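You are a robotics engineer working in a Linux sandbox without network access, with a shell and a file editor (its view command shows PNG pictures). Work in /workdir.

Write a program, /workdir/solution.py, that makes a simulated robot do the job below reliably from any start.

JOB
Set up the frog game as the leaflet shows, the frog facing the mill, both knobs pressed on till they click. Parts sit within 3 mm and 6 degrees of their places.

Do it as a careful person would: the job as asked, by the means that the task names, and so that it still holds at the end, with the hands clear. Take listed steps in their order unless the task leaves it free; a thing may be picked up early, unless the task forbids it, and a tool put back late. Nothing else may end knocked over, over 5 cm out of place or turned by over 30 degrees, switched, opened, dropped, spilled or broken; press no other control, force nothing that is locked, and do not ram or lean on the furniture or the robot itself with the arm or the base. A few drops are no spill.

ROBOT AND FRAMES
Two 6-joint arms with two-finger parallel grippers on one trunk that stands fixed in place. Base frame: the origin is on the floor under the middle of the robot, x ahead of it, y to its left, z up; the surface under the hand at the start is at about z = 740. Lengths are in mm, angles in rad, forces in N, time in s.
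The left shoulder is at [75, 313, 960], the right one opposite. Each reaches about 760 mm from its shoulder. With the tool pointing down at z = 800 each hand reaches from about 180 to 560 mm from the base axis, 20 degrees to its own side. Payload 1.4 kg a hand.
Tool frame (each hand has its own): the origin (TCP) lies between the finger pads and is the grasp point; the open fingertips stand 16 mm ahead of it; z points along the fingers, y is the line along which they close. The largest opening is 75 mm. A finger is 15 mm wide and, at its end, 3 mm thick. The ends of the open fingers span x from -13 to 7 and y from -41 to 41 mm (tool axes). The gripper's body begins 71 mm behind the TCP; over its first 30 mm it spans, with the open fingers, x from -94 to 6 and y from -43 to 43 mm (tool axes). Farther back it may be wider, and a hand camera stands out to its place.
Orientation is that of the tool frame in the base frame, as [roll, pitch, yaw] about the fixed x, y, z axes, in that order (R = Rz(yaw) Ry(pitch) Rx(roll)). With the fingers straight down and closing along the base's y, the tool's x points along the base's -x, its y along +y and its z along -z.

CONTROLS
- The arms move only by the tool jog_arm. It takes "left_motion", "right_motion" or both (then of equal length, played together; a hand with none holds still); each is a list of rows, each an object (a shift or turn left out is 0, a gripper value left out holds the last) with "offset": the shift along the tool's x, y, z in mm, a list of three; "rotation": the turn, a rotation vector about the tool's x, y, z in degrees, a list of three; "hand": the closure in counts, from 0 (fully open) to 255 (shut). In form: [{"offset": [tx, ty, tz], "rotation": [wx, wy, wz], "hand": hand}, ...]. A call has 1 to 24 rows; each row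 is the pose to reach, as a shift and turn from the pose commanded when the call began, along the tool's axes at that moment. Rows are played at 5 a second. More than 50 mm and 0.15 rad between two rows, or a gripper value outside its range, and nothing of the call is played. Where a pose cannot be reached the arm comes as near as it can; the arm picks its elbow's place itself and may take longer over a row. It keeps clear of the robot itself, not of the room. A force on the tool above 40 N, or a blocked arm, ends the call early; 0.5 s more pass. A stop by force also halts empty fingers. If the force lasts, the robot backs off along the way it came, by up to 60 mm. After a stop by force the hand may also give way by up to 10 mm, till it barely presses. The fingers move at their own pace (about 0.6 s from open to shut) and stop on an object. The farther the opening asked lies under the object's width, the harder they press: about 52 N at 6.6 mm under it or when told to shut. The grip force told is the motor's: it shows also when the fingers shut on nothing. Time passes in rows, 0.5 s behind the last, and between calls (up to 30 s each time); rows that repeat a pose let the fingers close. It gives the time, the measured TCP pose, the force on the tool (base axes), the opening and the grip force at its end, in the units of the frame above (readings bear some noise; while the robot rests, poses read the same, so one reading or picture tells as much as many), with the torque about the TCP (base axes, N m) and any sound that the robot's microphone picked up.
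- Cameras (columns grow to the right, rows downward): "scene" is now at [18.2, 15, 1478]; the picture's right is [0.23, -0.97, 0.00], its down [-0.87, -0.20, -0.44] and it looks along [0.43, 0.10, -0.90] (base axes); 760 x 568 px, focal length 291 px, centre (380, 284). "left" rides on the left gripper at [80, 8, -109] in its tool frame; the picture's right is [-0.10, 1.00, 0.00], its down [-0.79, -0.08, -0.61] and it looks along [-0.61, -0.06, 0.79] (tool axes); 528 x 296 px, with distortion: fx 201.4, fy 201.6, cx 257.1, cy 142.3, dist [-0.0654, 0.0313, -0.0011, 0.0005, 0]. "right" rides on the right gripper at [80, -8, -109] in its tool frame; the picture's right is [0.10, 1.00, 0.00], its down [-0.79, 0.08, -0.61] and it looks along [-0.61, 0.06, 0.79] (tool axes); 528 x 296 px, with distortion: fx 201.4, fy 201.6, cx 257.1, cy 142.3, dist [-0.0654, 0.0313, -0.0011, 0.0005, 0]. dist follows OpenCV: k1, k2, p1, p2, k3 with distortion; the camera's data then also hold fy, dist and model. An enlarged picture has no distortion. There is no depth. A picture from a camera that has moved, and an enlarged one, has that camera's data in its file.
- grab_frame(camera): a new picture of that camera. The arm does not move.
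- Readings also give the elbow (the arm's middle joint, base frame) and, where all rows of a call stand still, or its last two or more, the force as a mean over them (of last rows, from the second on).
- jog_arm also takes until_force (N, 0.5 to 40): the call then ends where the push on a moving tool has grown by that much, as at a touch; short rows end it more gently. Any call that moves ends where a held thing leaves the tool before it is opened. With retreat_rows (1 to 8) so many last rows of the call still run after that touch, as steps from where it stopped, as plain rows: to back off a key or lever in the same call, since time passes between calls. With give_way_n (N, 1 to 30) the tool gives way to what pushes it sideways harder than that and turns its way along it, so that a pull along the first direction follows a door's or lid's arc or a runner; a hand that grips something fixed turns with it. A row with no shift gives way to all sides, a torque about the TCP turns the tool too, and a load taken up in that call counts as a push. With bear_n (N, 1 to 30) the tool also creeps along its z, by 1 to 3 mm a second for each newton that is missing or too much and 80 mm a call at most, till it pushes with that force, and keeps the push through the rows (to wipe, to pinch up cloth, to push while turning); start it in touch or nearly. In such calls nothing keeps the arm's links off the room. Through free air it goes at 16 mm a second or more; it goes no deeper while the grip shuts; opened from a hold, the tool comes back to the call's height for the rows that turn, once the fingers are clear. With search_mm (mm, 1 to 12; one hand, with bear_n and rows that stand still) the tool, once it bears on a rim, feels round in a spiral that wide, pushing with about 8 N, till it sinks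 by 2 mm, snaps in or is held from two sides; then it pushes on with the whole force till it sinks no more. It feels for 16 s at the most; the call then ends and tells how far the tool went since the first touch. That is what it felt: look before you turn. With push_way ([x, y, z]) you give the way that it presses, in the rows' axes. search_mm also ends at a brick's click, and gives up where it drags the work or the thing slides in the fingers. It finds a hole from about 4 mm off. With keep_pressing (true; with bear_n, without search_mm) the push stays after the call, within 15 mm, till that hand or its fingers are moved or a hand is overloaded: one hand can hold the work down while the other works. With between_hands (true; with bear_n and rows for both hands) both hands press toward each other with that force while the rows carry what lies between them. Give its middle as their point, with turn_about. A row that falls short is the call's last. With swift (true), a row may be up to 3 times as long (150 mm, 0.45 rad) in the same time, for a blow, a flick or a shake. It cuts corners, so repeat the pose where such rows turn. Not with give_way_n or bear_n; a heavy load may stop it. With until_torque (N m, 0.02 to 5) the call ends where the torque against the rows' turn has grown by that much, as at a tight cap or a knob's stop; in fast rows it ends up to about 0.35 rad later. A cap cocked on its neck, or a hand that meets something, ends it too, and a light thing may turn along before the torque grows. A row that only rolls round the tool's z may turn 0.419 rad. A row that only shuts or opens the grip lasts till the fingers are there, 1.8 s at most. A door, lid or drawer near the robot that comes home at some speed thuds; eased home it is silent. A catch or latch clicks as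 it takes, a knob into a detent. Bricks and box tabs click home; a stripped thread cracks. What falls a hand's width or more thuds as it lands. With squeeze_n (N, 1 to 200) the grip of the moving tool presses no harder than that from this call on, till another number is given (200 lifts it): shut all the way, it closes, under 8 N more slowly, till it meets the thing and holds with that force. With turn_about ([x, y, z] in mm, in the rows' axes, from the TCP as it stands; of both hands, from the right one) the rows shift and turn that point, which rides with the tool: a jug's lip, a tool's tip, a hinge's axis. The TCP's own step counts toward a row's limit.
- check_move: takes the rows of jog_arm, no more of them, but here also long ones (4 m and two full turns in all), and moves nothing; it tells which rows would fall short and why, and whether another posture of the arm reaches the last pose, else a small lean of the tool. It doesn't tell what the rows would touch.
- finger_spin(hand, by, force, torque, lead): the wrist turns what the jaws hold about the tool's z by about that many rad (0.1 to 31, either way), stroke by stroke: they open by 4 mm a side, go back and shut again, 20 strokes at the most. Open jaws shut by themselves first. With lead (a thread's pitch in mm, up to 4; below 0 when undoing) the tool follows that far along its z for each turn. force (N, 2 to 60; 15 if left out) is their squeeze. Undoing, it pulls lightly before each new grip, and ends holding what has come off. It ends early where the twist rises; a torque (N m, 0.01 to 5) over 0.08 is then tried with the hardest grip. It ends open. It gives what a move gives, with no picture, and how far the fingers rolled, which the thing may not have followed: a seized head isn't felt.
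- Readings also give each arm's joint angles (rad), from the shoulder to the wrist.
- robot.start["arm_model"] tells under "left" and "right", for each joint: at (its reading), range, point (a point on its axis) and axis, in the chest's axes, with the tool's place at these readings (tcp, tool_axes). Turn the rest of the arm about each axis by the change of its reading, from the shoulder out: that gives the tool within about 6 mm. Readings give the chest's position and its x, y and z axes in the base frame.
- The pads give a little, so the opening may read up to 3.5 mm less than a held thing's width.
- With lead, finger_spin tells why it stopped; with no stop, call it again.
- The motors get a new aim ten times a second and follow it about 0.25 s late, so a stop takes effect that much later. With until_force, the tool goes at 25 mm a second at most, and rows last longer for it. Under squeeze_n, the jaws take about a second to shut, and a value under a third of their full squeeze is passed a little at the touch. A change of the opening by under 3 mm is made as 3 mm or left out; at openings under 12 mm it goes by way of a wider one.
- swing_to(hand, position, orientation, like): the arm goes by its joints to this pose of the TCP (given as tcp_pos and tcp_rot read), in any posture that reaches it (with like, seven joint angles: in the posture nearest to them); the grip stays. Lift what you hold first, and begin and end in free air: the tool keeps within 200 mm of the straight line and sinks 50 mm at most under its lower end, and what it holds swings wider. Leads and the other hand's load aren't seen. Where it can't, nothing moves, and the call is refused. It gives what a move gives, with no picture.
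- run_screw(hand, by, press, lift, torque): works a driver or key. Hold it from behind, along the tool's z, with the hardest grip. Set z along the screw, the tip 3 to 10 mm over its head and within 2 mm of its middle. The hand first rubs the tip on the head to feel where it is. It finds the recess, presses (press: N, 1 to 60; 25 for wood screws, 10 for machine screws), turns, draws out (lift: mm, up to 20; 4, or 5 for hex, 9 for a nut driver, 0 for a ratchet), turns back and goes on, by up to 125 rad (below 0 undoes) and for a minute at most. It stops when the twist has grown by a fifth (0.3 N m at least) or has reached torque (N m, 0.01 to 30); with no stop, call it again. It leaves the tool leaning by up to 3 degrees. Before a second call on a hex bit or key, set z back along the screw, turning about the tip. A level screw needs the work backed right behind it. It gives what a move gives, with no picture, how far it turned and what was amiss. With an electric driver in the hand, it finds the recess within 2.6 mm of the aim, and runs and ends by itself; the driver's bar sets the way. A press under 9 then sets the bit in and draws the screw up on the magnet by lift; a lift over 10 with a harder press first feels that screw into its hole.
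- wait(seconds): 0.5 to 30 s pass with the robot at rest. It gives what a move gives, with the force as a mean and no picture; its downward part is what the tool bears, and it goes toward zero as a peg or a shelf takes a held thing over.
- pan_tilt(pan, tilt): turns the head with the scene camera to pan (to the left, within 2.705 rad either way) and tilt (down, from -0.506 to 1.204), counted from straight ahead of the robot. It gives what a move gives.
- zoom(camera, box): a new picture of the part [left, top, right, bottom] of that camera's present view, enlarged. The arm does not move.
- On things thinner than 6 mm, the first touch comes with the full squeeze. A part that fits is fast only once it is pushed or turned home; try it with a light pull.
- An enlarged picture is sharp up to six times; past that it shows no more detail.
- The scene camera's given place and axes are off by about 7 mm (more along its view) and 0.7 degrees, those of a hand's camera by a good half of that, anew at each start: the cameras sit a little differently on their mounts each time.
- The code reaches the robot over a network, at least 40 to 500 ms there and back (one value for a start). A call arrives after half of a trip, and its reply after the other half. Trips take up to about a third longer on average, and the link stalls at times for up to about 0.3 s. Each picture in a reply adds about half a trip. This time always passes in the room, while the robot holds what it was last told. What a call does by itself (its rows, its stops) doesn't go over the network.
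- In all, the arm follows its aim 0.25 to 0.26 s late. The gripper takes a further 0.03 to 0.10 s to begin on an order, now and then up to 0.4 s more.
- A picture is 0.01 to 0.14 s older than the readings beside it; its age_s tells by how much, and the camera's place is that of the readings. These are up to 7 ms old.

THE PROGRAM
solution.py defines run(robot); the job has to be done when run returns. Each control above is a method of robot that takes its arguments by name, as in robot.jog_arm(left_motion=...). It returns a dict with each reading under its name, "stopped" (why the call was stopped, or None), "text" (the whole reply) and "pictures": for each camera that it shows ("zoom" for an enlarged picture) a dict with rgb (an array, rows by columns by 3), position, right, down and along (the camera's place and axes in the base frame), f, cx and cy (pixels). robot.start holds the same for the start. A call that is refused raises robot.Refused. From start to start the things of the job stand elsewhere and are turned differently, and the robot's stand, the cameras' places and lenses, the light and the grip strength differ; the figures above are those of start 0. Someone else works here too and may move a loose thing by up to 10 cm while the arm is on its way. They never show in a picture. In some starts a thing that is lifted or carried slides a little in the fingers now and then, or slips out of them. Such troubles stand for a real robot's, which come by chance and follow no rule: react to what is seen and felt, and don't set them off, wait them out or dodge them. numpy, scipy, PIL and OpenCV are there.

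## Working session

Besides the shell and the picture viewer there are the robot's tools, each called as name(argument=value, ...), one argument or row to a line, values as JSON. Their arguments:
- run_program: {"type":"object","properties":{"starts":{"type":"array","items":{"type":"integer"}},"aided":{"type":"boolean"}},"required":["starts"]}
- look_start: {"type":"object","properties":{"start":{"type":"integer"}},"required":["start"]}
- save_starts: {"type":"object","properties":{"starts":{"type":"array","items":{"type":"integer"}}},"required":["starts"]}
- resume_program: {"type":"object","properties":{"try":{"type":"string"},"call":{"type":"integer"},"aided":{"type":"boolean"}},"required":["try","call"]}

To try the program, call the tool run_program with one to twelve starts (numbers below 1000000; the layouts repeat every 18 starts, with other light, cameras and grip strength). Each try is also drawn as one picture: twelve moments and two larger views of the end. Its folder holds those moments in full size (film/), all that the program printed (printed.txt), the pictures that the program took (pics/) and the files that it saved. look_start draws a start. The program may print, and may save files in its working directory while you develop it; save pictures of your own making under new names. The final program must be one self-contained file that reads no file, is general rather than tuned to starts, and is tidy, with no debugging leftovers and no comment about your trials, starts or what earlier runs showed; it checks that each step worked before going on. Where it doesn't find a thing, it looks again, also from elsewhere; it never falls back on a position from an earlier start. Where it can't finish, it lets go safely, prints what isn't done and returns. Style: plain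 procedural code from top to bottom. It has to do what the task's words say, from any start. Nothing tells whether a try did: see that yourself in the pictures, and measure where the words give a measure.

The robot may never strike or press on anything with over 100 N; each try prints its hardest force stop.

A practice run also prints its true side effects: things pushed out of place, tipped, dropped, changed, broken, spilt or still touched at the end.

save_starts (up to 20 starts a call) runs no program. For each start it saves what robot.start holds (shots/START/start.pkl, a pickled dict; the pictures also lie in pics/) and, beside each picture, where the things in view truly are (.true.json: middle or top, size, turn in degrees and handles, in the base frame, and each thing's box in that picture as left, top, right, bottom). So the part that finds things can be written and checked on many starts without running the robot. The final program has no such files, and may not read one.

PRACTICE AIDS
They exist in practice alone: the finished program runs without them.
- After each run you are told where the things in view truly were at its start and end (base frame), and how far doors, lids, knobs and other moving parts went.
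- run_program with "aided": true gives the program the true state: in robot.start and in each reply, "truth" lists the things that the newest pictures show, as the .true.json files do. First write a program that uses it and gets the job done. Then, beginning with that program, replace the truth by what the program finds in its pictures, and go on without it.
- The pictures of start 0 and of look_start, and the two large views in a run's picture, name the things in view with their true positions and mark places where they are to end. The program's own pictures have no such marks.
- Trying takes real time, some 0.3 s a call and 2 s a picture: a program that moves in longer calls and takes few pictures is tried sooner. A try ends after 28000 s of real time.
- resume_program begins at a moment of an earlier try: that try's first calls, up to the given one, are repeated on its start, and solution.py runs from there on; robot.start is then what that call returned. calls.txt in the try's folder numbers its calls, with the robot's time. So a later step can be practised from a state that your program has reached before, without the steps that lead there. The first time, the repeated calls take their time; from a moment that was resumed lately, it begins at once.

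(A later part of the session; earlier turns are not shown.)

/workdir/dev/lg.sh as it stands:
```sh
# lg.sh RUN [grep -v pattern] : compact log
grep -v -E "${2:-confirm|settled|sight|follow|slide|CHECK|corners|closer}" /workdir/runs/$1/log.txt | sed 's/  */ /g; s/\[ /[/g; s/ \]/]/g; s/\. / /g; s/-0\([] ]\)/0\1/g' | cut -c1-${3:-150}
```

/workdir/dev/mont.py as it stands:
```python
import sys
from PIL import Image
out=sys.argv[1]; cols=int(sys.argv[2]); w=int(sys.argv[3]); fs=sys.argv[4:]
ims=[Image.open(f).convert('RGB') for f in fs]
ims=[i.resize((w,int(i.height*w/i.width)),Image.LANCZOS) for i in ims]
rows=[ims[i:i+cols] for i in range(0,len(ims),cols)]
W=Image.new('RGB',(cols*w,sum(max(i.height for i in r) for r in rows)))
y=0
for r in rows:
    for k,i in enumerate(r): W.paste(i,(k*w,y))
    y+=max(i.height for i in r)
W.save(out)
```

```bash
cd /workdir; cat src/f_see.py
```

```text
# ---------------------------------------------------------------- seeing

AREA = box((180, 830), (-670, 670), (TABLE, TABLE + 60))
SHARPEST_ZOOM = 6.0
PARTS = []


def bodies_of(part, frame=None):
    return [(shape, part["pose"] if frame is None else frame) for shape in part["kind"]["shapes"]]


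def corners_of(part):
    return apply(part["pose"], part["kind"]["hull"]["corners"])


def known_parts(but=None):
    return [part for part in PARTS if part is not but and part["pose"] is not None]


def furniture():
    return [(shape, WORLD[name]) for name, shape in (("board", BOARD), ("rack", RACK)) if name in WORLD]


def arm_bodies(hand, joints, opening):
    tool = tool_at(hand, joints)
    return fingers_at(tool, opening) + [(HAND_BODY, tool), (HAND_CAMERAS[hand], tool)] + links_at(hand, joints + ARMS[hand]["errors"][:6])


def is_landmark(part):
    return part["place"] is not None and part["name"] in ("mill", "tall post", "short post")


def landmarks():
    """The board and those parts on it whose edges help to tell where a camera is."""
    return [(BOARD, WORLD["board"])] + [body for part in PARTS if is_landmark(part) for body in bodies_of(part)]


def in_the_way(view, but=None):
    """All known bodies that may hide a part from this view; without a part, those that may hide the landmarks."""
    bodies = [body for part in known_parts(but) if but is not None or not is_landmark(part) for body in bodies_of(part)]
    bodies += furniture()[1 if but is None else 0:]
    bodies += [body for hand, arm in ARMS.items() for body in arm_bodies(hand, arm["joints"], arm["opening"])]
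    return [body for body in bodies if body[0] is not HAND_CAMERAS.get(view["camera"])]


def enlarged(camera, whole, points, margin):
    """An enlarged view of the points and a margin (mm) around them, or of all that the camera sees; whole is its plain view."""
    size = whole["size"]
    middle, half = size / 2, size / 2
    if points is not None:
        pixels, depths = project(whole, points)
        middle = (pixels.max(axis=0) + pixels.min(axis=0)) / 2
        needed = np.ptp(pixels, axis=0) / 2 + margin * whole["f"] / max(depths.mean(), 50)
        half = size * np.clip((needed / size).max(), 0.5 / SHARPEST_ZOOM, 0.5)
        middle = np.clip(middle, half, size - half)
    reply = WORLD["robot"].zoom(camera=camera, box=[int(round(edge)) for edge in np.r_[middle - half, middle + half]])
    return dict(view_of(reply["pictures"]["zoom"], WORLD["gains"][camera]), camera=camera)


def scene_view(points, margin=20):
    view = enlarged("scene", WORLD["overview"], AREA if points is None else points, margin)
    view["pose"] = WORLD["scene error"] @ view["pose"]
    return view


def camera_at(hand, joints, errors, torques):
    """The tool's pose as its camera would have it, if that sat on its mount as told."""
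    return erring_tool(hand, joints, errors, torques) @ motion(errors[16:], LENS)


def hand_camera(hand):
    arm = ARMS[hand]
    return camera_at(hand, arm["joints"], arm["errors"], gravity_torques(hand, arm["joints"])) @ arm["mount"]["pose"]


def hand_view(hand, points=None, margin=18):
    arm = ARMS[hand]
    view = enlarged(hand, dict(arm["mount"], pose=hand_camera(hand)), points, margin)
    note_joints(hand, view["pose"] @ inverse(arm["mount"]["pose"]))
    view["pose"] = hand_camera(hand)
    return view


def watchers_views(points):
    return [hand_view(hand, points) for hand, arm in ARMS.items() if arm["watching"]]


def grey_gains(view):
    """The gains that make the table look grey in this view."""
    spots = box(np.linspace(200, 720, 27), np.linspace(-640, 640, 65), [TABLE])
    colours = sample(view["rgb"], project(view, spots[in_picture(view, spots)])[0])
    if len(colours) < 50:
        return np.ones(3)
    grey = np.median(colours, axis=0)
    return grey.mean() / grey


def set_errors(hand, errors):
    ARMS[hand].update({"errors": errors, "from foot": inverse(motion(errors[10:16], shoulder(hand)))})


def sight_board(hand):
    """Learns the arm's errors from its camera's view of the board; returns whether the board was made out."""
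    arm, view = ARMS[hand], hand_view(hand)
    joints, errors = arm["joints"], arm["errors"]
    torques = gravity_torques(hand, joints)
    expected = camera_at(hand, joints, errors, torques)
    rates = np.column_stack([twist_between(expected, camera_at(hand, joints, errors + step, torques)) * 100
                             for step in np.diag(ERROR_SIZE / 100)])
    unexplained = spread_of(0.5, 0.12) ** 2
    doubt = rates @ (arm["doubt"] / np.outer(ERROR_SIZE, ERROR_SIZE)) @ rates.T + unexplained
    spread = np.linalg.cholesky(doubt) * (1.3 if len(arm["sightings"]) < 2 else 2.5)
    twist, scatter, share, _ = fit(view, landmarks(), in_the_way(view), spread, expected[:3, 3])
    shift = motion(twist, expected[:3, 3])
    keep_picture("sight", view, [(s, shift @ f) for s, f in landmarks()], in_the_way(view))
    log("sight", hand, share, twist_between(expected, inverse(shift) @ expected) * [1, 1, 1, 57, 57, 57], np.sqrt(np.diag(scatter)[:3]))
    if share < 0.5:
        return False
    arm["sightings"].append((joints, torques, inverse(shift) @ expected, scatter, rates))
    # The newest sighting counts most, so that the errors are right where the arm now is.
    weights = [np.linalg.inv(seen[3] + unexplained * (0.1 if seen is arm["sightings"][-1] else 1)) for seen in arm["sightings"]]
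    knowledge = np.eye(len(errors)) + sum(seen[4].T @ weight @ seen[4] for seen, weight in zip(arm["sightings"], weights))
    for _ in range(3):
        pull = sum(seen[4].T @ weight @ twist_between(camera_at(hand, seen[0], errors, seen[1]), seen[2])
                   for seen, weight in zip(arm["sightings"], weights))
        errors = errors + ERROR_SIZE * np.linalg.solve(knowledge, pull - (errors - ERROR_MEAN) / ERROR_SIZE)
    arm["doubt"] = np.linalg.inv(knowledge) * np.outer(ERROR_SIZE, ERROR_SIZE)
    set_errors(hand, errors)
    return True


def evidence(view, colour, but=None):
    """Per pixel, how much it speaks for a yet unknown thing of this colour."""
    value = likeness(view, colour) - 0.4
    bodies = in_the_way(view, but or {})
    value = np.where(silhouette(view, bodies) > 0, np.maximum(value, -0.04), value)
    alike = silhouette(view, [body for body in bodies if body[0]["colour"] == colour or (colour == "brown" and body[0] is RACK)])
    if colour == "brown":
        top = {"pieces": [BOARD["corners"][BOARD["corners"][:, 2] == 0]]}
        alike |= silhouette(view, [(BOARD, WORLD["board"])]) - silhouette(view, [(top, WORLD["board"])]) == 1
        alike |= silhouette(view, [(BOARD["holes"], WORLD["board"])])
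    if "leaflet" in WORLD:
        alike |= silhouette(view, [({"pieces": [WORLD["leaflet"]["corners"] * (1, 1, 0)]}, pose(TABLE * Z))])
    return np.where(cv2.dilate(alike, np.ones((3, 3), np.uint8)) > 0, -0.04, value).astype(np.float32)


def level_under(point):
    if "board" in WORLD and (np.abs(apply(inverse(WORLD["board"]), point)[:2]) < BOARD_HALF).all():
        return WORLD["board"][2, 3]
    return TABLE


def guesses(view, value, shape, stances):
    """Where the shape, in one of its stances on a level, covers most of the evidence: (score, pose), the best first."""
    spots = on_level(view, np.dstack(np.meshgrid(*map(np.arange, view["size"]))), AREA[:, 2].mean())
    value = np.where(((spots > AREA.min(axis=0) - 20) & (spots < AREA.max(axis=0) + 20)).all(axis=2), value, np.minimum(value, 0))
    _, _, blobs, middles = cv2.connectedComponentsWithStats(cv2.dilate((value > 0.1).astype(np.uint8), np.ones((3, 3), np.uint8)))
    found = []
    for index in [k for k in np.argsort(-blobs[:, 4]) if k and blobs[k, 4] > 40][:7]:
        for stance in stances:
            height = apply(stance, shape["middle"])[2]
            spot = on_level(view, middles[index], TABLE + height)
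            spot = on_level(view, middles[index], level_under(spot) + height)
            frame = shifted(stance, spot - apply(stance, shape["middle"]))
            pixels = project(view, apply(frame, shape["corners"]))[0]
            corner, size = np.floor(pixels.min(axis=0)), np.ceil(np.ptp(pixels, axis=0)).astype(int) + 2
            window = np.maximum(blobs[index, 2:4], size) + size // 2 + 4
            start = np.round(blobs[index, :2] + (blobs[index, 2:4] - window) / 2)
            patch = cv2.getRectSubPix(value, tuple(int(n) for n in window), tuple(start + (window - 1) / 2))
            scores = cv2.matchTemplate(patch, silhouette(view, [(shape, frame)], corner, size).astype(np.float32), cv2.TM_CCORR)
            _, score, _, best = cv2.minMaxLoc(scores)
            frame = shifted(frame, on_level(view, middles[index] + start + best - corner, spot[2]) - spot)
            if frame[0, 3] < AREA[:, 0].max() - 20:
                found.append((score, frame))
    return sorted(found, key=lambda guess: -guess[0])


def stances_of(kind, rests):
    stances = []
    for rest in rests:
        for angle in np.radians(np.arange(-180, 180, 15)):
            stance = pose(rotation=rot_z(angle)) @ rest
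            if all(np.abs(stance @ twin - other).max() > 0.01 for other in stances for twin in kind["twins"]):
                stances.append(stance)
    return stances


def cover(view, part, frame):
    """The share of the part's visible skin that shows its colour, and the share that is visible."""
    shape, eye = part["kind"]["shapes"][0], view["pose"][:3, 3]
    points, normals = apply(frame, shape["skin"][:, :3]), shape["skin"][:, 3:] @ frame[:3, :3].T
    points = points[(np.sum(normals * unit(eye - points), axis=1) > 0.35) & ~hidden(points, eye, bodies_of(part, frame))]
    seen = points[in_picture(view, points) & ~hidden(points, eye, in_the_way(view, part), shrink=-1.5)]
    if len(seen) < 5:
        return 0.0, 0.0
    like = cv2.dilate(likeness(view, shape["colour"]), np.ones((3, 3), np.uint8))
    return float(np.mean(sample(like, project(view, seen)[0]) > 0.3)), len(seen) / len(points)


def fit_in_turn(part, frame, views, spread, pivot):
    """Lets each view in turn add what it shows of the part's pose; a view says little about distance and tilt."""
    doubt, shares, counts = spread @ spread.T, [], []
    vague = 0.005 + 0.5 / part["kind"]["hull"]["radius"]
    for view in views:
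        ray, aside = pivot - view["pose"][:3, 3], 0.5 * (len(views) > 1)
        error = spread_of((aside, aside, vague * np.linalg.norm(ray)), (50 * vague, 50 * vague, 0.4 * aside), rotation_onto(Z, ray))
        both = doubt + error @ error.T
        twist, scatter, share, count = fit(view, bodies_of(part, frame), in_the_way(view, part), np.linalg.cholesky(both), pivot)
        coloured, visible = cover(view, part, motion(twist, pivot) @ frame)
        shares.append(share * (min(1.0, coloured / 0.6) if visible else 0.7))
        counts.append(min(count, 150) + 1e-6)
        gain = doubt @ np.linalg.inv(both) * (shares[-1] > 0.3)
        twist, doubt = gain @ twist, doubt - gain @ (both - scatter) @ gain.T
        frame, pivot = motion(twist, pivot) @ frame, pivot + twist[:3]
    DEV["shares"] = {view["camera"][0]: (round(s, 2), int(c)) for view, s, c in zip(views, shares, counts)}
    return frame, np.average(shares, weights=counts)


def fit_part(part, frame, views, spreads, pivot=None):
    """The part's pose in the views and how well it fits there, from 0 to 1; it may be off this frame by ever wider spreads."""
    given = pivot
    pivot = apply(frame, part["kind"]["hull"]["middle"]) if pivot is None else pivot
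    best = (frame, -1.0)
    for wider, spread in enumerate(spreads):
        for order in (1, -1)[:len(views)]:
            if best[1] < 0.85 - 0.08 * wider:
                seen, share = fit_in_turn(part, frame, views[::order], spread, pivot)
                if share - 0.04 * wider > best[1]: kept = (wider, DEV["shares"])
                best = max(best, (seen, share - 0.04 * wider), key=lambda result: result[1])
    record(part, frame, views, spreads, given, best, kept)
    return best


def missing_parts():
    return [part for part in PARTS if part["pose"] is None]


def open_places():
    return [(name, place) for name, kind in KINDS.items() for place in kind["places"] if not any(part["place"] is place for part in PARTS)]


def find_parts(view, manners=("upright", "lying")):
    """Looks in a wide view for the parts whose places are unknown, and checks each find in an enlarged one."""
    for manner in manners:
        for colour in ("green", "red", "blue", "yellow", "brown"):
            dismissed = np.zeros(view["size"][::-1], bool)
            for _ in range(8):
                lost = {part["name"]: part for part in missing_parts() if part["kind"]["colour"] == colour}
                if not lost:
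                    break
                value, found = np.where(dismissed, np.float32(-0.04), evidence(view, colour)), []
                for part in lost.values():
                    kind = part["kind"]
                    rests = {"upright": [shifted(kind["rests"][0], SLOT_FLOOR * Z * ("panel" in part["name"]))], "lying": kind["rests"],
                             "leaning": [shifted(rest, 12 * Z) for rest in kind["rests"]]}[manner]
                    found += [guess + (part,) for guess in guesses(view, value, kind["shapes"][0], stances_of(kind, rests))]
                found = sorted([guess for guess in found if guess[0] > 8], key=lambda guess: -guess[0])
                if not found:
                    break
                if not confirm(view["camera"], found, manner):
                    dismissed |= silhouette(view, bodies_of(found[0][2], found[0][1])) > 0
            if "rack" not in WORLD and colour == "green":
                place_rack()


def confirm(camera, found, manner):
    """Fits the best few guesses at the best one's spot to an enlarged view, and notes the one that fits."""
    best_score, best_frame, best_part = found[0]
    spot, corners = (apply(best_frame, best_part["kind"]["hull"][key]) for key in ("middle", "corners"))
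    view = scene_view(corners, 30) if camera == "scene" else hand_view(camera, corners, 30)
    rise, tilt, most = {"upright": (0.5, 0.4, 4), "lying": (0.7, 3, 8), "leaning": (9, 18, 12)}[manner]
    tried, fits = [], []
    for score, frame, part in found:
        kind = part["kind"]
        near = np.linalg.norm(apply(frame, kind["hull"]["middle"]) - spot) < 35
        new = all(other is not part or np.linalg.norm(turn_vector(inverse(before) @ frame @ twin)) > 0.35
                  for other, before in tried for twin in kind["twins"])
        if near and new and score > 0.6 * best_score and len(tried) < most:
            tried.append((part, frame))
            frame, share = fit_part(part, frame, [view], [spread_of((shift, shift, rise), (tilt, tilt, 9)) for shift in (3.5, 9)])
            fits.append((share + 0.25 * score / best_score, share, frame, part))
    _, share, frame, part = max(fits, key=lambda result: result[0])
    log("confirm", camera, manner, part["name"], best_score, frame[:3, 3], np.degrees(heading(frame)), [(f[3]["name"][:5], round(f[1], 2)) for f in fits], truth_of(part, frame))
    if share > 0.55:
        part.update(pose=frame, unsure=manner == "leaning")
        if part["name"] == "back panel":
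            face_writing(part, view)
    return share > 0.55


def face_writing(part, view):
    """Turns the back panel's pose so that the side with the white writing is its -x side."""
    near_side = np.sign(apply(inverse(part["pose"]), view["pose"][:3, 3])[0])
    points = apply(part["pose"], box([3 * near_side], np.arange(-110, 110, 2), np.arange(40, 76, 2)))
    points = points[~hidden(points, view["pose"][:3, 3], in_the_way(view, part))]
    palest = sample(view["rgb"], project(view, points)[0]).min(axis=1)
    written = np.mean(palest > 1.5 * np.median(palest) + 0.05)
    log("writing", written, near_side)
    if (written > 0.03) == (near_side > 0):
        part["pose"] = part["pose"] @ pose(rotation=rot_z(np.pi))


def place_rack():
    panels = [part["pose"] for part in known_parts() if "panel" in part["name"]]
    if len(panels) == 3:
        middle = np.mean([frame[:3, 3] for frame in panels], axis=0)
        WORLD["rack"] = pose((middle[0], middle[1], TABLE), rot_z(heading(panels[-1])))


def find_board(view):
    """Fits the board, free in all directions, to enlarged views; returns its pose as the scene camera has it, or None."""
    stances = [pose(BOARD_HEIGHT * Z, rot_z(angle)) for angle in np.radians(np.arange(-30, 31, 6))]
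    value = (likeness(view, "pale") - 0.4).astype(np.float32)
    for _, frame in guesses(view, value, BOARD, stances)[:25:4]:
        close = scene_view(apply(frame, BOARD["corners"]), 30)
        for spread in (spread_of((8, 8, 7), (0.7, 0.7, 3)), spread_of((2, 2, 6), 0.6)):
            twist, _, share, _ = fit(close, [(BOARD, frame)], in_the_way(close), spread, frame[:3, 3])
            frame = motion(twist, frame[:3, 3]) @ frame
        log("board", frame[:3, 3], np.degrees(turn_vector(frame)), share)
        if share > 0.6:
            return frame
    return None


def find_leaflet():
    """Notes the room that the leaflet may take up: all above the large white patch behind the board."""
    view = WORLD["overview"]
    spots = box(WORLD["board"][0, 3] + np.arange(155, 355, 4), np.arange(-520, 520, 4), [TABLE]).reshape(50, -1, 3)
    level = sample(view["rgb"], project(view, spots)[0]).min(axis=2)
    white = (level > 1.17 * np.median(level)).astype(np.uint8)
    _, labels, blobs, _ = cv2.connectedComponentsWithStats(cv2.morphologyEx(white, cv2.MORPH_CLOSE, np.ones((3, 3), np.uint8)))
    if len(blobs) > 1 and blobs[1:, 4].max() > 500:
        outline = spots[labels == 1 + blobs[1:, 4].argmax()][:, :2]
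        WORLD["leaflet"] = solid([prism(outline[ConvexHull(outline).vertices], 2, (TABLE, TABLE + 330))], 60)
        log("leaflet", WORLD["leaflet"]["corners"].min(0), WORLD["leaflet"]["corners"].max(0))


def move_board(frame):
    for part in PARTS:
        if part["place"] is not None:
            part["pose"] = frame @ inverse(WORLD["board"]) @ part["pose"]
    WORLD["board"] = frame


def follow_board(spread=1.5):
    """Notes where the board now lies."""
    frame = WORLD["board"]
    view = scene_view(apply(frame, BOARD["corners"]), 20 + 2 * spread)
    twist, _, share, _ = fit(view, [(BOARD, frame)], in_the_way(view) + landmarks()[1:],
                             spread_of((spread, spread, 0.02), (0.005, 0.005, spread / 3)), frame[:3, 3])
    log("follow board", frame[:3, 3] + twist[:3], np.degrees(heading(frame) + twist[5]), share)
    if share > 0.6:
        move_board(pose(frame[:3, 3] + twist[:3] * (1, 1, 0), rot_z(heading(frame) + twist[5])))
    elif spread < 50:
        follow_board(3.5 * spread)
    else:
        raise Setback("the board was lost from sight")


def look_over():
    """Brings all poses up to date; a part that is not where it was is looked for anew."""
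    follow_board()
    view = scene_view(None)
    for part in known_parts():
        coloured, visible = cover(view, part, part["pose"])
        if visible > 0.3 and coloured < (0.7 if part["place"] is None else 0.4) and not look_closer(part):
            log("lost", part["name"], coloured, visible)
            part.update(pose=None, place=None)
    for part in missing_parts():
        for name, place in open_places():
            if name == part["name"] and part["pose"] is None and cover(view, part, WORLD["board"] @ place)[0] > 0.5:
                part.update(pose=WORLD["board"] @ place, unsure=True)
                look_closer(part)
                part.update(pose=None if part["unsure"] else part["pose"], unsure=part["place"] is None)
    find_parts(view)


def sits_at(part, frame, place):
    misses = [twist_between(WORLD["board"] @ place @ twin, frame) for twin in part["kind"]["twins"]]
    return any(np.linalg.norm(miss[:3] * (1, 1, 0.7)) < 3 and (np.linalg.norm(miss[3:]) < 0.09 or part["name"] == "wheel") for miss in misses)


def look_closer(part):
    """Measures a resting part's pose in enlarged views, and notes whether it sits in a place; returns whether it is still there."""
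    views = watchers_views(corners_of(part)) + [scene_view(corners_of(part), 25)]
    sizes = ((2.5, 0.4, 0.4), (8, 0.4, 0.4)) if len(views) == 1 else ((2, 1.5, 1.5), (5, 6, 7))
    spin = 20 if part["name"] == "wheel" and part["place"] is not None else 0
    frame, share = fit_part(part, part["pose"], views, [spread_of((shift, shift, rise), (tilt, tilt + spin, max(3, tilt)))
                                                        for shift, rise, tilt in sizes])
    if share < 0.45:
        return part["clicked"] or cover(views[-1], part, part["pose"])[1] < 0.4
    free = [place for place in part["kind"]["places"] if not any(other["place"] is place for other in PARTS if other is not part)]
    place = next((place for place in free if sits_at(part, frame, place)), None)
    if part["name"] == "knob":
        place = part["place"]
    part.update(pose=frame if place is None else WORLD["board"] @ place, place=place, unsure=False)
    return True
```

```bash
cd /workdir; cat src/b_parts.py; cat dev/rp.py
```

```text
# ---------------------------------------------------------------- the game's parts

TABLE = 740.0
BOARD_HEIGHT = 34.0
BOARD_HALF = (122.0, 162.0)
POST_X, POST_Y, FROG_X, MILL_X, HOLE_X, HOLE_Y = 102.0, 142.0, 44.0, -58.0, -40.0, 86.0
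TALL, SHORT, POST_DEPTH = 100.0, 58.0, 16.0
SLOTS, SLOT_FLOOR = (-50.0, 0.0, 50.0), 5.0  # of the rack that the panels stand in


def board_shape():
    """The board, its origin in the middle of its top, x toward its back. Its edges are the rims of that top."""
    shape = solid([box((-BOARD_HALF[0], BOARD_HALF[0]), (-BOARD_HALF[1], BOARD_HALF[1]), (-BOARD_HEIGHT, 0))], 6)
    square = np.array([(1, 1), (-1, 1), (-1, -1), (1, -1)])
    angles = np.arange(24) * np.pi / 12
    rims = [(square * BOARD_HALF)[::-1], square * (26.7, 22.7) + (FROG_X, 0), square * (22.7, 32.7) + (MILL_X, 0)]
    rims += [square * 12.6 + corner * (POST_X, POST_Y) for corner in square]
    rims += [square * (9.7, 6.7) + (HOLE_X, y + leg) for y in (-HOLE_Y, HOLE_Y) for leg in (-26, 26)]
    rims += [np.c_[np.cos(angles), np.sin(angles)] * radius + (x, y)
             for x, radius in ((45, 19.2), (HOLE_X, 17.2)) for y in (-HOLE_Y, HOLE_Y)]
    edges = []
    for rim in rims:
        for a, b in zip(rim, np.roll(rim, -1, axis=0)):
            length, along = np.linalg.norm(b - a), unit(b - a)
            count = max(1, int(length / (6 if length > 100 else 2.5)))
            edges += [np.r_[a + (b - a) * (n + 0.5) / count, 0, along, 0, Z, -along[1], along[0], 0] for n in range(count)]
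    shape.update(edges=np.array(edges), colour="pale", holes={"pieces": [prism(rim, 2, [0]) for rim in rims[1:]]})
    return shape


def resting_poses(shapes, twins, weight_at):
    """The poses in which a part can rest on the level z = 0, the upright one first."""
    hull = ConvexHull(np.vstack([shape["corners"] for shape in shapes]))
    rests = [pose((0, 0, -hull.min_bound[2]))]
    for plane in face_planes(hull):
        if not any(rest[2, :3] @ twin[:3, :3] @ plane[:3] < -0.95 for rest in rests for twin in twins):
            rest = pose((0, 0, -plane[3]), rotation_onto(plane[:3], -Z))
            corners, weight = apply(rest, hull.points), apply(rest, weight_at)
            stand = ConvexHull(corners[corners[:, 2] < 0.5, :2], qhull_options="QJ").equations
            if (stand[:, :2] @ weight[:2] + stand[:, 2]).max() < -0.1 * weight[2]:
                rests.append(rest)
    return rests


def kind_of(shapes, places, grips, turns=1, foot=None, hull=None, twins=None):
    """A kind of part.

    places: where its origin belongs, in the board's frame. grips: (point, closing line, width, dislike).
    turns or twins: the turns that leave it unchanged. foot: half the size of all that goes into the board,
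    and the size of one leg of it.
    """
    twins = twins or [pose(rotation=rot_z(2 * np.pi * k / turns)) for k in range(turns)]
    hull = hull or shapes[0]
    return {"shapes": shapes, "hull": hull, "colour": shapes[0]["colour"], "twins": twins, "foot": foot,
            "places": [pose(place) for place in places], "grips": grips,
            "points": np.vstack([hull["edges"][:, :3], hull["skin"][:, :3]]),
            "rests": resting_poses(shapes, twins, hull["skin"][:, :3].mean(axis=0))}


def frog_kind():
    ring = lathe([(3.7, 0)], sides=8)
    hip, knee, ankle = ring + (-10.3, 14.3, 32), ring + (-15.4, 17.9, 21), ring + (-17.5, 16.9, 11)
    trunk = [ellipsoid((2.8, 0, 27.4), (24.7, 19.8, 16.7), 0.37, 16), ellipsoid((-11.9, 0, 53), (14.7, 18.9, 6.5), 0.54, 16),
             ellipsoid((-17.7, 0, 35.4), (17.6, 19.2, 4.7), 0.06, 16)]
    pairs = [ellipsoid((-8.2, 11.1, 58.5), (5.5, 5.5, 5.5), sides=10), ellipsoid((13.7, 16.5, 18.5), (13.2, 6.4, 9.2), sides=12),
             ellipsoid((-20.9, 16.2, 12.7), (5.9, 5.6, 2.7), sides=10), np.vstack([hip, knee]), np.vstack([knee, ankle])]
    base = box((-26, 26), (-22, 22), (0, 11))
    shapes = [solid(trunk + [piece for pair in pairs for piece in mirrored(pair)], 2, "green", True), solid([base], 1.5),
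              solid([ellipsoid((-15.9, 0, 43.6), (11, 15.4, 8.3), sides=12)], 2, "red", True)]
    outline = [(26, 11), (26, 34), (-6, 65), (-25, 62), (-35, 35), (-26, 11)]
    grips = [((0, 0, 31), Y, 39, 0), ((-8, 0, 38), Y, 39, 0.6), ((-12, 0, 50), Y, 38, 3), ((0, 0, 8), X, 52, 5)]
    return kind_of(shapes, [(FROG_X, 0, -9)], grips, foot=((26, 22), (52, 44)), hull=solid([base, prism(outline, 1, (-20, 20))], 3))


def mill_kind():
    stem = prism([(-10.9, 12), (10.9, 12), (9.5, 31), (-9.5, 31)], 1, (24, 30))
    prong = prism([(3.7, 31), (9.5, 31), (8.4, 46), (6.1, 46), (3.7, 41.6)], 1, (24, 30))
    pieces = [box((-22, 22), (-32, 32), (0, 12))] + mirrored(stem) + [p for half in mirrored(prong, 0) for p in mirrored(half)]
    shapes = [solid(pieces, 1.5, "red"), solid([box((-15, 15), (-21, 21), (12, 12.2))], 1.5)]
    grips = [((0, 0, 28), Y, 60, 0), ((0, 0, 36), Y, 60, 0.4), ((0, 27, 30), Y, 6, 1.5), ((0, 27, 32), X, 19, 2.5),
             ((0, 0, 13), X, 44, 2)]
    return kind_of(shapes, [(MILL_X, 0, -9)], grips, 2, ((22, 32), (44, 64)))


def wheel_kind():
    plates = [box((-17.2, 17.2), (-21, 21), (-1.7, 1.7)) @ rot_y(angle) for angle in (np.pi / 4, -np.pi / 4)]
    axle = lathe([(2.5, -33), (2.5, 33)], 1, 12)
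    twins = [pose(rotation=rot_z(flip) @ rot_y(k * np.pi / 2)) for flip in (0, np.pi) for k in range(4)]
    grips = [((0, 0, 6), X, 27, 0), ((0, 0, 8), Y, 42, 3)]
    return kind_of([solid(plates, 1.5, "yellow"), solid([axle], 1.5, "dark", True)], [(MILL_X, 0, 24.5)], grips, twins=twins,
                   hull=solid([box((-13.4, 13.4), (-21, 21), (-13.4, 13.4)), axle], 2))


def bridge_kind():
    angles = np.linspace(0, np.pi, 17)
    arch = [prism([(r * np.cos(a), 22 + r * np.sin(a)) for r in (20, 32) for a in ends], 0, (-9, 9))
            for ends in zip(angles, angles[1:])]
    grips = [((0, 0, 47), X, 18, 0), ((0, 15, 43), X, 18, 0.4), ((0, 0, 24), Y, 64, 2), ((0, 26, 21), Y, 12, 3),
             ((0, 0, 31), Y, 64, 5)]
    return kind_of([solid(arch + mirrored(box((-9, 9), (20, 32), (0, 22))), 2, "blue")],
                   [(HOLE_X, y, -9) for y in (HOLE_Y, -HOLE_Y)], grips, 2, ((9, 32), (18, 12)))


def post_kind(height, x):
    bar = np.vstack([box((3.5, 12), (3.5, 12), (0, height - 2.2)), box((4.9, 12), (4.9, 12), [height])])
    core = box((-6.1, 6.1), (-6.1, 6.1), (0, height))
    pegs = [lathe([(4, height), (4, height + 7.5), (3.2, height + 9)], sides=16)] if x > 0 else []
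    shapes = [solid([core] + [p for half in mirrored(bar, 0) for p in mirrored(half)], 2, "brown")]
    shapes += [solid([peg], 1, "pale", True) for peg in pegs]
    grips = [((0, 0, z), Y, 24, abs(z - 42) / 60) for z in np.arange(height - 8, 30, -12.0)] + [((0, 0, height / 4), Y, 24, 2)]
    return kind_of(shapes, [(x, y, -POST_DEPTH) for y in (-POST_Y, POST_Y)], grips, 4, ((12, 12), (24, 24)),
                   solid([box((-12, 12), (-12, 12), (0, height))] + pegs, 3))


def back_panel_kind():
    """Its writing is on the side toward -x."""
    top = [(y, 94 - 16 * (y / 135) ** 2) for y in np.linspace(-135, 135, 13)]
    grips = [((0, y, z), X, 6, (y / 70) ** 2 + (75 - z) / 30) for y in (-105, -80, -55, -30, 0, 30, 55, 80, 105) for z in (72, 58)]
    return kind_of([solid([prism([(-135, 0), (135, 0)] + top, 0, (-3, 3))], 3, "green")], [(POST_X, 0, 0)], grips)


def side_panel_kind():
    outline = [(-95, 0), (95, 0), (95, 78), (77, 78), (-95, 38)]
    grips = [((x, 0, 46 + 0.23 * x), Y, 6, ((x - 10) / 60) ** 2) for x in (-60, -40, -20, 0, 20, 40)]
    return kind_of([solid([prism(outline, 1, (-3, 3))], 3, "green")], [(0, y, 0) for y in (-POST_Y, POST_Y)], grips)


def knob_kind():
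    pieces = [lathe([(12, 0), (12, 12)]), lathe([(12, 12), (13.5, 18.7), (9.3, 26.5), (5, 28.5), (1, 29)])]
    grips = [((0, 0, 18), Y, 27, 0), ((0, 0, 24), Y, 27, 2)]
    return kind_of([solid(pieces, 1.5, "red", True)], [(POST_X, y, TALL - POST_DEPTH) for y in (POST_Y, -POST_Y)], grips, 24,
                   hull=solid([lathe([(12, 0), (13.6, 19), (8, 29)], sides=12)], 3))


BOARD = board_shape()
RACK = solid([box((x - 12, x + 12), (-78, 78), (0, 27)) for x in (-60, 60)], 4)
KINDS = {"frog": frog_kind(), "mill": mill_kind(), "wheel": wheel_kind(), "bridge": bridge_kind(),
         "tall post": post_kind(TALL, POST_X), "short post": post_kind(SHORT, -POST_X),
         "back panel": back_panel_kind(), "side panel": side_panel_kind(), "knob": knob_kind()}
# offline replay of recorded fits:  exec this, then  for r in records(run): redo(r)
exec(open('/workdir/dev/lib.py').read())
import functools
@functools.lru_cache(None)
def zooms(run):
    calls=[l.split() for l in open('/workdir/runs/%s/calls.txt'%run)]
    z=[int(c[0]) for c in calls if c[0].isdigit() and c[-1]=='zoom']
    pics=sorted(glob.glob('/workdir/runs/%s/pics/*_zoom.png'%run),key=lambda p:int(p.split('/')[-1].split('_')[0]))
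    z=z[len(z)-len(pics):]
    return dict(zip(z,pics))
def records(run,who=None,name=None,lo=0,hi=1e9):
    f=open('/workdir/runs/%s/records.pkl'%run,'rb')
    while True:
        try: r=pickle.load(f)
        except EOFError: return
        r['run']=run; r['name']=r['state']['parts'][r['part']]['name']; r['call']=r['state']['calls']
        if (who is None or r['who'] in who) and (name is None or r['name'] in name) and lo<=r['call']<=hi: yield r
def load_view(run,v):
    w=view_of(load_pic(zooms(run)[v['call']]),WORLD['gains'][v['camera']])
    return dict(v,rgb=w['rgb'],maps={})
def setup(r):
    WORLD.clear(); load_state(r['state'])
    return PARTS[r['part']],[load_view(r['run'],v) for v in r['views']]
def err(r,frame):
    if isinstance(r['truth'],str): return np.full(3,np.nan)
    m=KINDS[r['name']]['hull']['middle']
    return r['truth']+apply(frame,m)-apply(r['best'][0],m)
def redo(r):
    part,views=setup(r)
    frame,share=fit_part(part,r['frame'],views,r['spreads'],r['pivot'])
    return frame,share,part,views
```

```bash
cd /workdir; cat src/y_dev.py | sed -n 1,129p; cat dev/r2.py; python dev/sum.py 019 2>&1 | cut -c1-200 | grep -v "^ *STEP" | head -90
```

```text
import os, pickle, re, time, traceback
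DEV = {"file": None, "t0": time.time(), "calls": 0, "truth": [], "pictures": 0, "time": 0, "records": None}


def log(*items):
    def show(item):
        if isinstance(item, np.ndarray):
            return np.array2string(item, precision=1, suppress_small=True, max_line_width=250)
        if isinstance(item, (list, tuple)):
            return "(" + " ".join(map(show, item)) + ")"
        return "%.2f" % item if isinstance(item, (float, np.floating)) else str(item)
    print("%d" % DEV["calls"], *map(show, items), file=DEV["file"], flush=True)


def keep_picture(name, view, bodies, others):
    if DEV["file"] is None:
        return
    im = np.ascontiguousarray((np.clip(view["rgb"], 0, 1) ** 0.8 * 255).astype(np.uint8)[..., ::-1])
    for k in range(len(bodies)):
        points = seen_edges(view, bodies, k, others, 500)[0]
        for u in project(view, points)[0]:
            cv2.circle(im, (int(u[0] * 16), int(u[1] * 16)), 8, (255, 255, 0), -1, cv2.LINE_AA, 4)
    cv2.imwrite("fit_%03d_%s_%s.jpg" % (view.get("call", DEV["calls"]), view["camera"], name.replace(" ", "")), im, [cv2.IMWRITE_JPEG_QUALITY, 85])


def truth_of(part, frame):
    names = {"frog": "cast frog", "mill": "mill frame", "wheel": "paddle wheel", "knob": "post knob"}
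    middle = apply(frame, part["kind"]["hull"]["middle"])
    things = [t for t in DEV["truth"] if t["name"] == names.get(part["name"], part["name"])]
    boards = [t for t in DEV["truth"] if t["name"] == "game board"]
    if not things:
        return ""
    thing = min(things, key=lambda t: np.linalg.norm(middle - t["centre"]))
    offset = WORLD["board"][:3, 3] - 17 * Z - boards[0]["centre"] if boards else DEV.get("offset", 0)
    DEV["offset"] = offset
    return middle - offset - thing["centre"]


def index_of(part):
    return next((k for k, other in enumerate(PARTS) if other is part), None)


def snapshot(full=False):
    state = {"calls": DEV["calls"], "world": {k: v for k, v in WORLD.items() if k != "robot" and (full or k != "leaflet")},
             "arms": {hand: dict(arm, part=index_of(arm["part"]), sightings=arm["sightings"] if full else [], doubt=arm["doubt"] if full else None)
                      for hand, arm in ARMS.items()},
             "parts": [{k: v for k, v in part.items() if k != "kind"} for part in PARTS]}
    if "overview" in WORLD:
        state["world"]["overview"] = dict(WORLD["overview"], rgb=None, maps={})
    return state


def load_state(state):
    DEV["calls"] = state["calls"]
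    WORLD.update(state["world"])
    PARTS[:] = [dict({"clicked": False}, **part, kind=KINDS[part["name"]]) for part in state["parts"]]
    ARMS.update({hand: dict(arm, part=None if arm["part"] is None else PARTS[arm["part"]]) for hand, arm in state["arms"].items()})
    for part in PARTS:
        if part["place"] is not None:
            part["place"] = next(p for p in part["kind"]["places"] if np.allclose(p, part["place"]))


def record(part, frame, views, spreads, given, best, kept):
    if DEV["file"] is None or DEV.get("quiet"):
        return
    who = traceback.extract_stack()[-3].name
    if who != "confirm":
        log("fit", who, part["name"], best[1], kept[0], [(c, *v) for c, v in kept[1].items()],
            twist_between(frame, best[0]) * [1, 1, 1, 57, 57, 57], truth_of(part, best[0]))
        for view in views:
            keep_picture(part["name"], view, bodies_of(part, best[0]), in_the_way(view, part))
    pickle.dump({"who": who, "state": snapshot(), "part": index_of(part), "frame": frame, "spreads": spreads, "pivot": given, "best": best,
                 "truth": truth_of(part, best[0]), "views": [dict(view, rgb=None, maps={}) for view in views]}, DEV["records"])
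    DEV["records"].flush()


plain_enlarged = enlarged


def enlarged(*arguments):
    return dict(plain_enlarged(*arguments), call=DEV["calls"])


class Counted:
    def __init__(self, robot):
        self.robot, self.Refused, self.start = robot, robot.Refused, robot.start

    def __getattr__(self, name):
        def call(**arguments):
            DEV["calls"] += 1
            reply = getattr(self.robot, name)(**arguments)
            DEV["truth"] = reply.get("truth") or DEV["truth"]
            DEV["time"] = reply.get("time", DEV["time"])
            if name != "zoom":
                odd = [line for line in reply["text"].split("\n") if line.strip() and not re.match(r"(time|left_|right_|chest|head|truth|heard|taken|\w+ joints allow)", line)]
                key = re.sub(r"[-\d.]+", "", " ".join(odd))
                DEV[key] = DEV.get(key, 0) + 1
                if odd and DEV[key] < 12:
                    log("TEXT", " | ".join(odd)[:300])
            return reply
        return call


def checkpoint():
    pickle.dump(snapshot(True), open("state_%d.pkl" % DEV["calls"], "wb"))
    log("CHECKPOINT", DEV["time"], time.time() - DEV["t0"], time.process_time())


def restore(robot):
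    if robot.start.get("time", 0) < 1 and "left_tcp_pos" in robot.start:
        return False
    load_state(pickle.load(open(open("/workdir/dev/resume.txt").read().strip(), "rb")))
    WORLD["robot"] = robot
    return True


def run(robot):
    DEV["file"], DEV["records"] = open("log.txt", "w"), open("records.pkl", "wb")
    robot = Counted(robot)
    try:
        if restore(robot):
            set_up_game()
        else:
            main(robot)
        log("END", [name for name, _ in open_places()], DEV["time"])
    except Exception:
        log(traceback.format_exc()[-700:])
        print("CRASH")
# r2.py RUN who name lo hi [step]: redo + sheet
exec(open('/workdir/dev/rp.py').read())
run,who,name,lo,hi=sys.argv[1:6]; step=int(sys.argv[6]) if len(sys.argv)>6 else 1
ims=[]
for k,r in enumerate(records(run,who.split(','),name.split(','),int(lo),int(hi))):
    frame,share,part,views=redo(r)
    print(r['call'],r['who'],'%.2f'%share,DEV['shares'],(twist_between(r['frame'],frame)*[1,1,1,57,57,57]).round(1),'prior',err(r,r['frame']).round(1),'err',err(r,frame).round(1))
    if k%step==0: ims+=[draw(v,bodies_of(part,frame),in_the_way(v,part),1) for v in views]
sheet(ims[:16],4,w=330)
15: su22 le15 le15 pu38 fr48 mi39 wh43 br39 br42 TP44 TP38 SP70 SP65 BP59 SP52 SP67 kn42 kn41 pu31 END () 1016.20
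17: su21 le15 le15 pu33 fr39 mi36 wh44 br44 br39 TP16[DROP@315] TP25~ [lost short@352] TP48 TP44 SP41 SP45 BP61 SP64 SP72 kn48 kn43 pu28 END () 997.50
20: su24 le15 le15 se8 pu40 fr46 mi40 wh74 br96[bridge does not go into its socket@367] br44 br100 TP45 [lost short@574] TP38 SP38 SP37 BP70[back panel does not go all way down@747] BP61 SP57 SP55 kn4
21: su22 le15 le15 pu52 fr39 mi41 wh48 br41 br38 TP5~[moved@333] TP4~[moved@341] se8 TP41 [lost short@400] TP46 SP16[DROP@462] SP46 SP39 BP17[DROP@572] BP57 SP53 SP56 kn40 kn43 pu27 END () 1427.10
22: su22 le15 le15 se7 pu36 fr5[moved@109] fr45 mi37 wh41 br39 br25~ br39 TP41? TP5[moved@400] TP34[tall post sits askew in hand@427] [lost tall@441] [lost short@442] TP5[moved@451] TP5[moved@459] TP5
23: su23 le15 le15 pu33 fr5[moved@96] fr39 mi41 wh54 br40 br40 TP39 TP39 SP42 SP39 BP62 SP55 SP53 kn40 kn39 pu27 END () 954.90
24: su25 le15 le15 pu55 fr40 mi44 wh47 br46 br28~ br40 TP47 TP37 SP38 SP46 BP57 SP50 SP50 kn46 kn41 pu27 END () 967.20
26: su33 le15 le15 pu33 fr5[moved@106] fr41 mi41 wh48 br64 br24~ br49 TP20[left arm has no free way@400] TP41 TP71 SP38 SP37 BP60 SP63 SP58 kn17[DROP@807] se12[left arm fell short@823] se11[left arm f
28: su20 le15 le15 pu35 fr44 mi38 wh54 br56 br46 TP41 TP41 SP40 SP40 BP53 SP56 SP64 kn48 kn40 pu31 END () 1228.30
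29: su21 le15 le15 pu59 fr38 mi37 wh44 br5[moved@245] br41 br43 TP41 TP50 SP43 SP37 BP77[back panel does not go all way down@569] BP55 SP53 SP51 kn42[board was lost from sight@801] kn48 pu36 END () 12
30: su21 le15 le15 pu33 fr39 mi23~ mi38 wh48 br54 br43 TP41 TP45 SP19[DROP@453] SP5[moved@464] SP4[moved@472] SP4[moved@480] SP4[moved@488] SP4[moved@496] SP4[moved@504] pu31 END (short post short pos
34: su20 le15 le15 pu35 fr44 mi39 wh45 br43 br17~[DROP@284] br1[there is no way to take bridge to its place@292] br8[there is no way to take bridge to its place@302] br7[there is no way to take bridge
```

```bash
cd /workdir; cat src/e_arm.py; ls runs/019_start30 | grep "fit_4[5-9]"
```

```text
# ---------------------------------------------------------------- moving the arms

STIFFNESS = np.array([280.0, 290.0, 180.0, 11.5, 9.5, 11.0])  # of the joints, N m / rad
PLAY = 0.0025  # the first joint's link trails its motor by this much, either way
WORLD = {"heard": ""}
ARMS = {hand: {"errors": ERROR_MEAN, "doubt": np.diag(ERROR_SIZE ** 2), "sightings": [], "sag": np.zeros(6), "pan": 0.0, "lead": 0.0,
               "part": None, "leaving": None, "watching": False} for hand in SIDES}


class Setback(Exception):
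    """A step did not work; the text says why."""


def note_joints(hand, read):
    """Notes the joints' angles at a pose as the motors tell it, allowing for the first joint's play."""
    arm = ARMS[hand]
    arm["read"], arm["joints"] = read, joints_for(hand, read)[0]
    arm["pan"] = arm["joints"][0] = np.clip(arm["pan"], arm["joints"][0] - PLAY, arm["joints"][0] + PLAY)


def take_readings(reply):
    for hand, arm in ARMS.items():
        if hand + "_tcp_pos" in reply:
            note_joints(hand, pose(reply[hand + "_tcp_pos"], Rotation.from_euler("xyz", reply[hand + "_tcp_rot"]).as_matrix()))
            arm["opening"], arm["force"] = reply[hand + "_grip_width"], np.array(reply[hand + "_wrist_force"])
            if arm["part"]:
                arm["part"]["pose"] = tool_at(hand) @ arm["hold"]
    return reply


def tool_at(hand, joints=None):
    """The tool's true pose at these joint readings, or at the present ones."""
    joints = ARMS[hand]["joints"] if joints is None else joints
    return erring_tool(hand, joints, ARMS[hand]["errors"], gravity_torques(hand, joints))


def reach(hand, tool):
    """Joint readings that put the tool roughly at this true pose, and their slack."""
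    return joints_for(hand, ARMS[hand]["from foot"] @ tool, ARMS[hand]["errors"][:6])


def joints_at(hand, tool):
    """Joint readings that put the tool at this true pose."""
    rough = joints = reach(hand, tool)[0]
    for _ in range(2):
        joints = rough - np.r_[0, ARMS[hand]["errors"][6:10] * gravity_torques(hand, joints), 0]
    return joints


def pushing(hand, tool, force=(0, 0, 0), point=None):
    """The joint aims with which the tool rests at a true pose while it pushes with a force at a point (or the TCP)."""
    joints, force = joints_at(hand, tool), np.asarray(force, float)
    wrench = np.r_[force, np.cross(np.zeros(3) if point is None else point - tool[:3, 3], force)]
    return joints + ARMS[hand]["sag"] + joint_rates(hand, joints).T @ wrench / 1000 / STIFFNESS


def hold_still(hand):
    """Names the arm's aim outright, since rows only count from the last aim."""
    arm = ARMS[hand]
    arm.update({"aim": arm["joints"], "motor aim": arm["read"], "lead": joints_for(hand, arm["read"])[0][0] - arm["pan"]})
    try:
        take_readings(WORLD["robot"].swing_to(hand=hand, position=arm["read"][:3, 3].tolist(),
                                              orientation=Rotation.from_matrix(arm["read"][:3, :3]).as_euler("xyz").tolist()))
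    except WORLD["robot"].Refused as refusal:
        log("REFUSED", refusal)
        pass


def paced(hand, way, step):
    """Joint aims along a way from the arm's present aim, so close that the tool moves a step at most between two."""
    corners = np.array([ARMS[hand]["aim"]] + list(way))
    fine = np.vstack([corners[:1]] + [np.linspace(a, b, 2 + int(np.abs(b - a).max() / 0.05))[1:] for a, b in zip(corners, corners[1:])])
    tools = [arm_chain(hand, joints)[1] for joints in fine]
    twists = np.array([twist_between(a, b) for a, b in zip(tools, tools[1:])])
    lengths = np.maximum(np.linalg.norm(twists[:, :3], axis=1) / step, np.linalg.norm(twists[:, 3:], axis=1) / min(0.125, step / 220))
    marks = np.r_[0, np.cumsum(lengths + 1e-6)]
    stops = np.linspace(0, marks[-1], int(np.ceil(marks[-1])) + 1)[1:]
    return list(np.column_stack([np.interp(stops, marks, column) for column in fine.T]))


def rows_for(hand, aims, opening):
    """The rows of one call for these joint aims; the first joint's motor leads by the play."""
    arm, rows = ARMS[hand], []
    from_start = inverse(arm["motor aim"])
    for aim in aims:
        arm["lead"] = np.clip(arm["lead"] + 6 * (aim[0] - arm["aim"][0]), -PLAY, PLAY)
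        arm["aim"], arm["motor aim"] = aim, arm_chain(hand, aim + arm["lead"] * np.eye(6)[0])[1]
        arm["pan"] = np.clip(arm["pan"], aim[0] - 3 * PLAY, aim[0] + 3 * PLAY)
        step = from_start @ arm["motor aim"]
        rows.append({"offset": step[:3, 3].tolist(), "rotation": np.degrees(turn_vector(step)).tolist()})
        if opening is not None:
            rows[-1]["hand"] = int(np.clip((WIDEST - opening) / 0.294, 0, 255))
    return rows


def play(aims, opening=None):
    """Plays lists of joint aims, one for each hand named, as rows; a stop is a setback."""
    count = max(len(rows) for rows in aims.values())
    for first in range(0, count, 24):
        motions = {hand + "_motion": rows_for(hand, (rows + rows[-1:] * count)[first:min(count, first + 24)], opening)
                   for hand, rows in aims.items()}
        try:
            reply = take_readings(WORLD["robot"].jog_arm(**motions))
        except WORLD["robot"].Refused as refusal:
            reply = {"stopped": refusal, "text": ""}
        WORLD["heard"] += str(reply.get("heard") or "")
        if reply.get("heard"): log("HEARD", reply["heard"])
        for hand in aims:
            if reply["stopped"] or hand + " hand out of reach" in reply["text"]:
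                hold_still(hand)
        if reply["stopped"]:
            raise Setback("the arm stopped: %s" % reply["stopped"])
        if "out of reach" in reply["text"] and first + 24 < count:
            raise Setback("the arm fell short")


def straight(hand, tools, start=None):
    """The joint aims that take the tool in straight lines through these true poses."""
    way = []
    for a, b in zip([tool_at(hand) if start is None else start] + tools, tools):
        twist = twist_between(a, b)
        count = 1 + int(max(np.linalg.norm(twist[:3]) / 12, np.linalg.norm(twist[3:]) / 0.1))
        way += [pushing(hand, motion(twist * k / count, a[:3, 3]) @ a) for k in range(1, count + 1)]
    return way


def move(hand, tools, step=14.0, opening=None):
    play({hand: paced(hand, straight(hand, tools), step)}, opening)


def settle(hand, tool, within=1.2, points=((0, 0, 0), (0, 0, -60)), tries=4):
    """Makes up for the arm's sag till these points of the tool rest that near to where a true pose has them."""
    arm, wanted = ARMS[hand], joints_at(hand, tool)
    for k in range(tries + 1):
        miss = np.linalg.norm(apply(tool_at(hand), points) - apply(tool, points), axis=1).max()
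        if miss < within or k == tries:
            log("  settled", k, miss)
            return
        aim = arm["aim"] + (0.9 if miss > 3 else 0.6) * (wanted - arm["joints"])
        arm["sag"] = np.clip(aim - wanted, -0.08, 0.08)
        play({hand: paced(hand, [wanted + arm["sag"]], 8)})


def set_fingers(hand, opening):
    play({hand: [ARMS[hand]["aim"]] * 2}, opening)
fit_450_left_shortpost.jpg
fit_451_scene_shortpost.jpg
fit_461_scene_shortpost.jpg
fit_464_left_shortpost.jpg
fit_470_scene_shortpost.jpg
fit_472_left_shortpost.jpg
fit_478_scene_shortpost.jpg
fit_480_left_shortpost.jpg
fit_486_scene_shortpost.jpg
fit_488_left_shortpost.jpg
fit_494_scene_shortpost.jpg
fit_496_left_shortpost.jpg
```

```bash
cd /workdir; python dev/mont.py dev/m.png 2 600 runs/019_start30/fit_461_scene_shortpost.jpg runs/019_start30/fit_464_left_shortpost.jpg runs/019_start30/fit_470_scene_shortpost.jpg runs/019_start30/fit_472_left_shortpost.jpg; sh dev/lg.sh 019_start30 "settled" 220 | awk '$1>=445 && $1<=475'
```

```text
446 fit come_to short post 0.89 0 ((l 0.89 150)) [0.1 -0.9 0 0 -0.1 -0.1] [2.7 -0.4 0.3]
448 grasp 23.40 24
451 fit measure_hold short post 0.81 0 ((l 0.83 150) (s 0.79 113)) [0.5 0.5 1 -0.3 -0.5 0.2] [1.2 -1.3 1.]
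451 hold [-1 0.1 -0.6 0.4 -0.3 -0.4]
451 corners ((10 [-1 -1]) (10 [1 -1]) (10 [-1 1]) (7.05 [1 1]))
452 TEXT stopped in row 8 (left hand): the held thing left the tool; the commanded pose is now the measured one
452 HEARD thud
453 SETBACK the arm stopped: stopped in row 8 (left hand): the held thing left the tool; the commanded pose is now the measured one 
456 CHECKPOINT 698.00 1517.47 78.64
457 follow board [377.6 -20.4 774.] -0.20 0.94
459 confirm scene upright short post 14.98 [317.1 259.5 740.] -180.00 ((short 0.15)) [-16.5 -5.2 17.]
460 confirm scene lying short post 46.94 [357.2 246.4 752.4] 168.91 ((short 0.86) (short 0.87) (short 0.86) (short 0.87)) [0.7 -0.4 0.]
460 STEP short post at [-102 -142.] 2
461 fit look_closer short post 0.89 0 ((s 0.89 150)) [0.1 0 0 0 0.1 0.] [0.8 -0.4 0.]
461 PLAN short post left 10.87 True 24 [-10.2 0 54.5] [8.3 0 -5.6] (46 46)
464 fit come_to short post 0.19 0 ((l 0.19 112)) [0 0 0 0 0 0.] [0.8 -0.4 0.]
464 SETBACK the short post is no longer where it was seen 
465 CHECKPOINT 712.60 1540.92 80.31
466 follow board [377.6 -20.4 774.] -0.21 0.95
468 confirm scene upright short post 14.17 [317.4 259.1 740.] -180.00 ((short 0.18)) [-16.2 -5.5 17.]
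469 confirm scene lying short post 45.88 [357.2 246.5 752.3] 176.39 ((short 0.86) (short 0.87) (short 0.86) (short 0.87)) [0.8 -0.3 0.]
469 STEP short post at [-102 -142.] 3
470 fit look_closer short post 0.89 0 ((s 0.89 150)) [0.1 -0.1 0 0 0 -0.] [0.8 -0.4 0.]
470 PLAN short post left 10.84 True 24 [-10.2 0 54.5] [8.3 0 -5.6] (46 46)
472 fit come_to short post 0.21 1 ((l 0.25 88)) [0 0 0 0 0 0.] [0.8 -0.4 0.]
472 SETBACK the short post is no longer where it was seen 
473 CHECKPOINT 725.90 1561.51 81.95
474 follow board [377.6 -20.4 774.] -0.21 0.95
```

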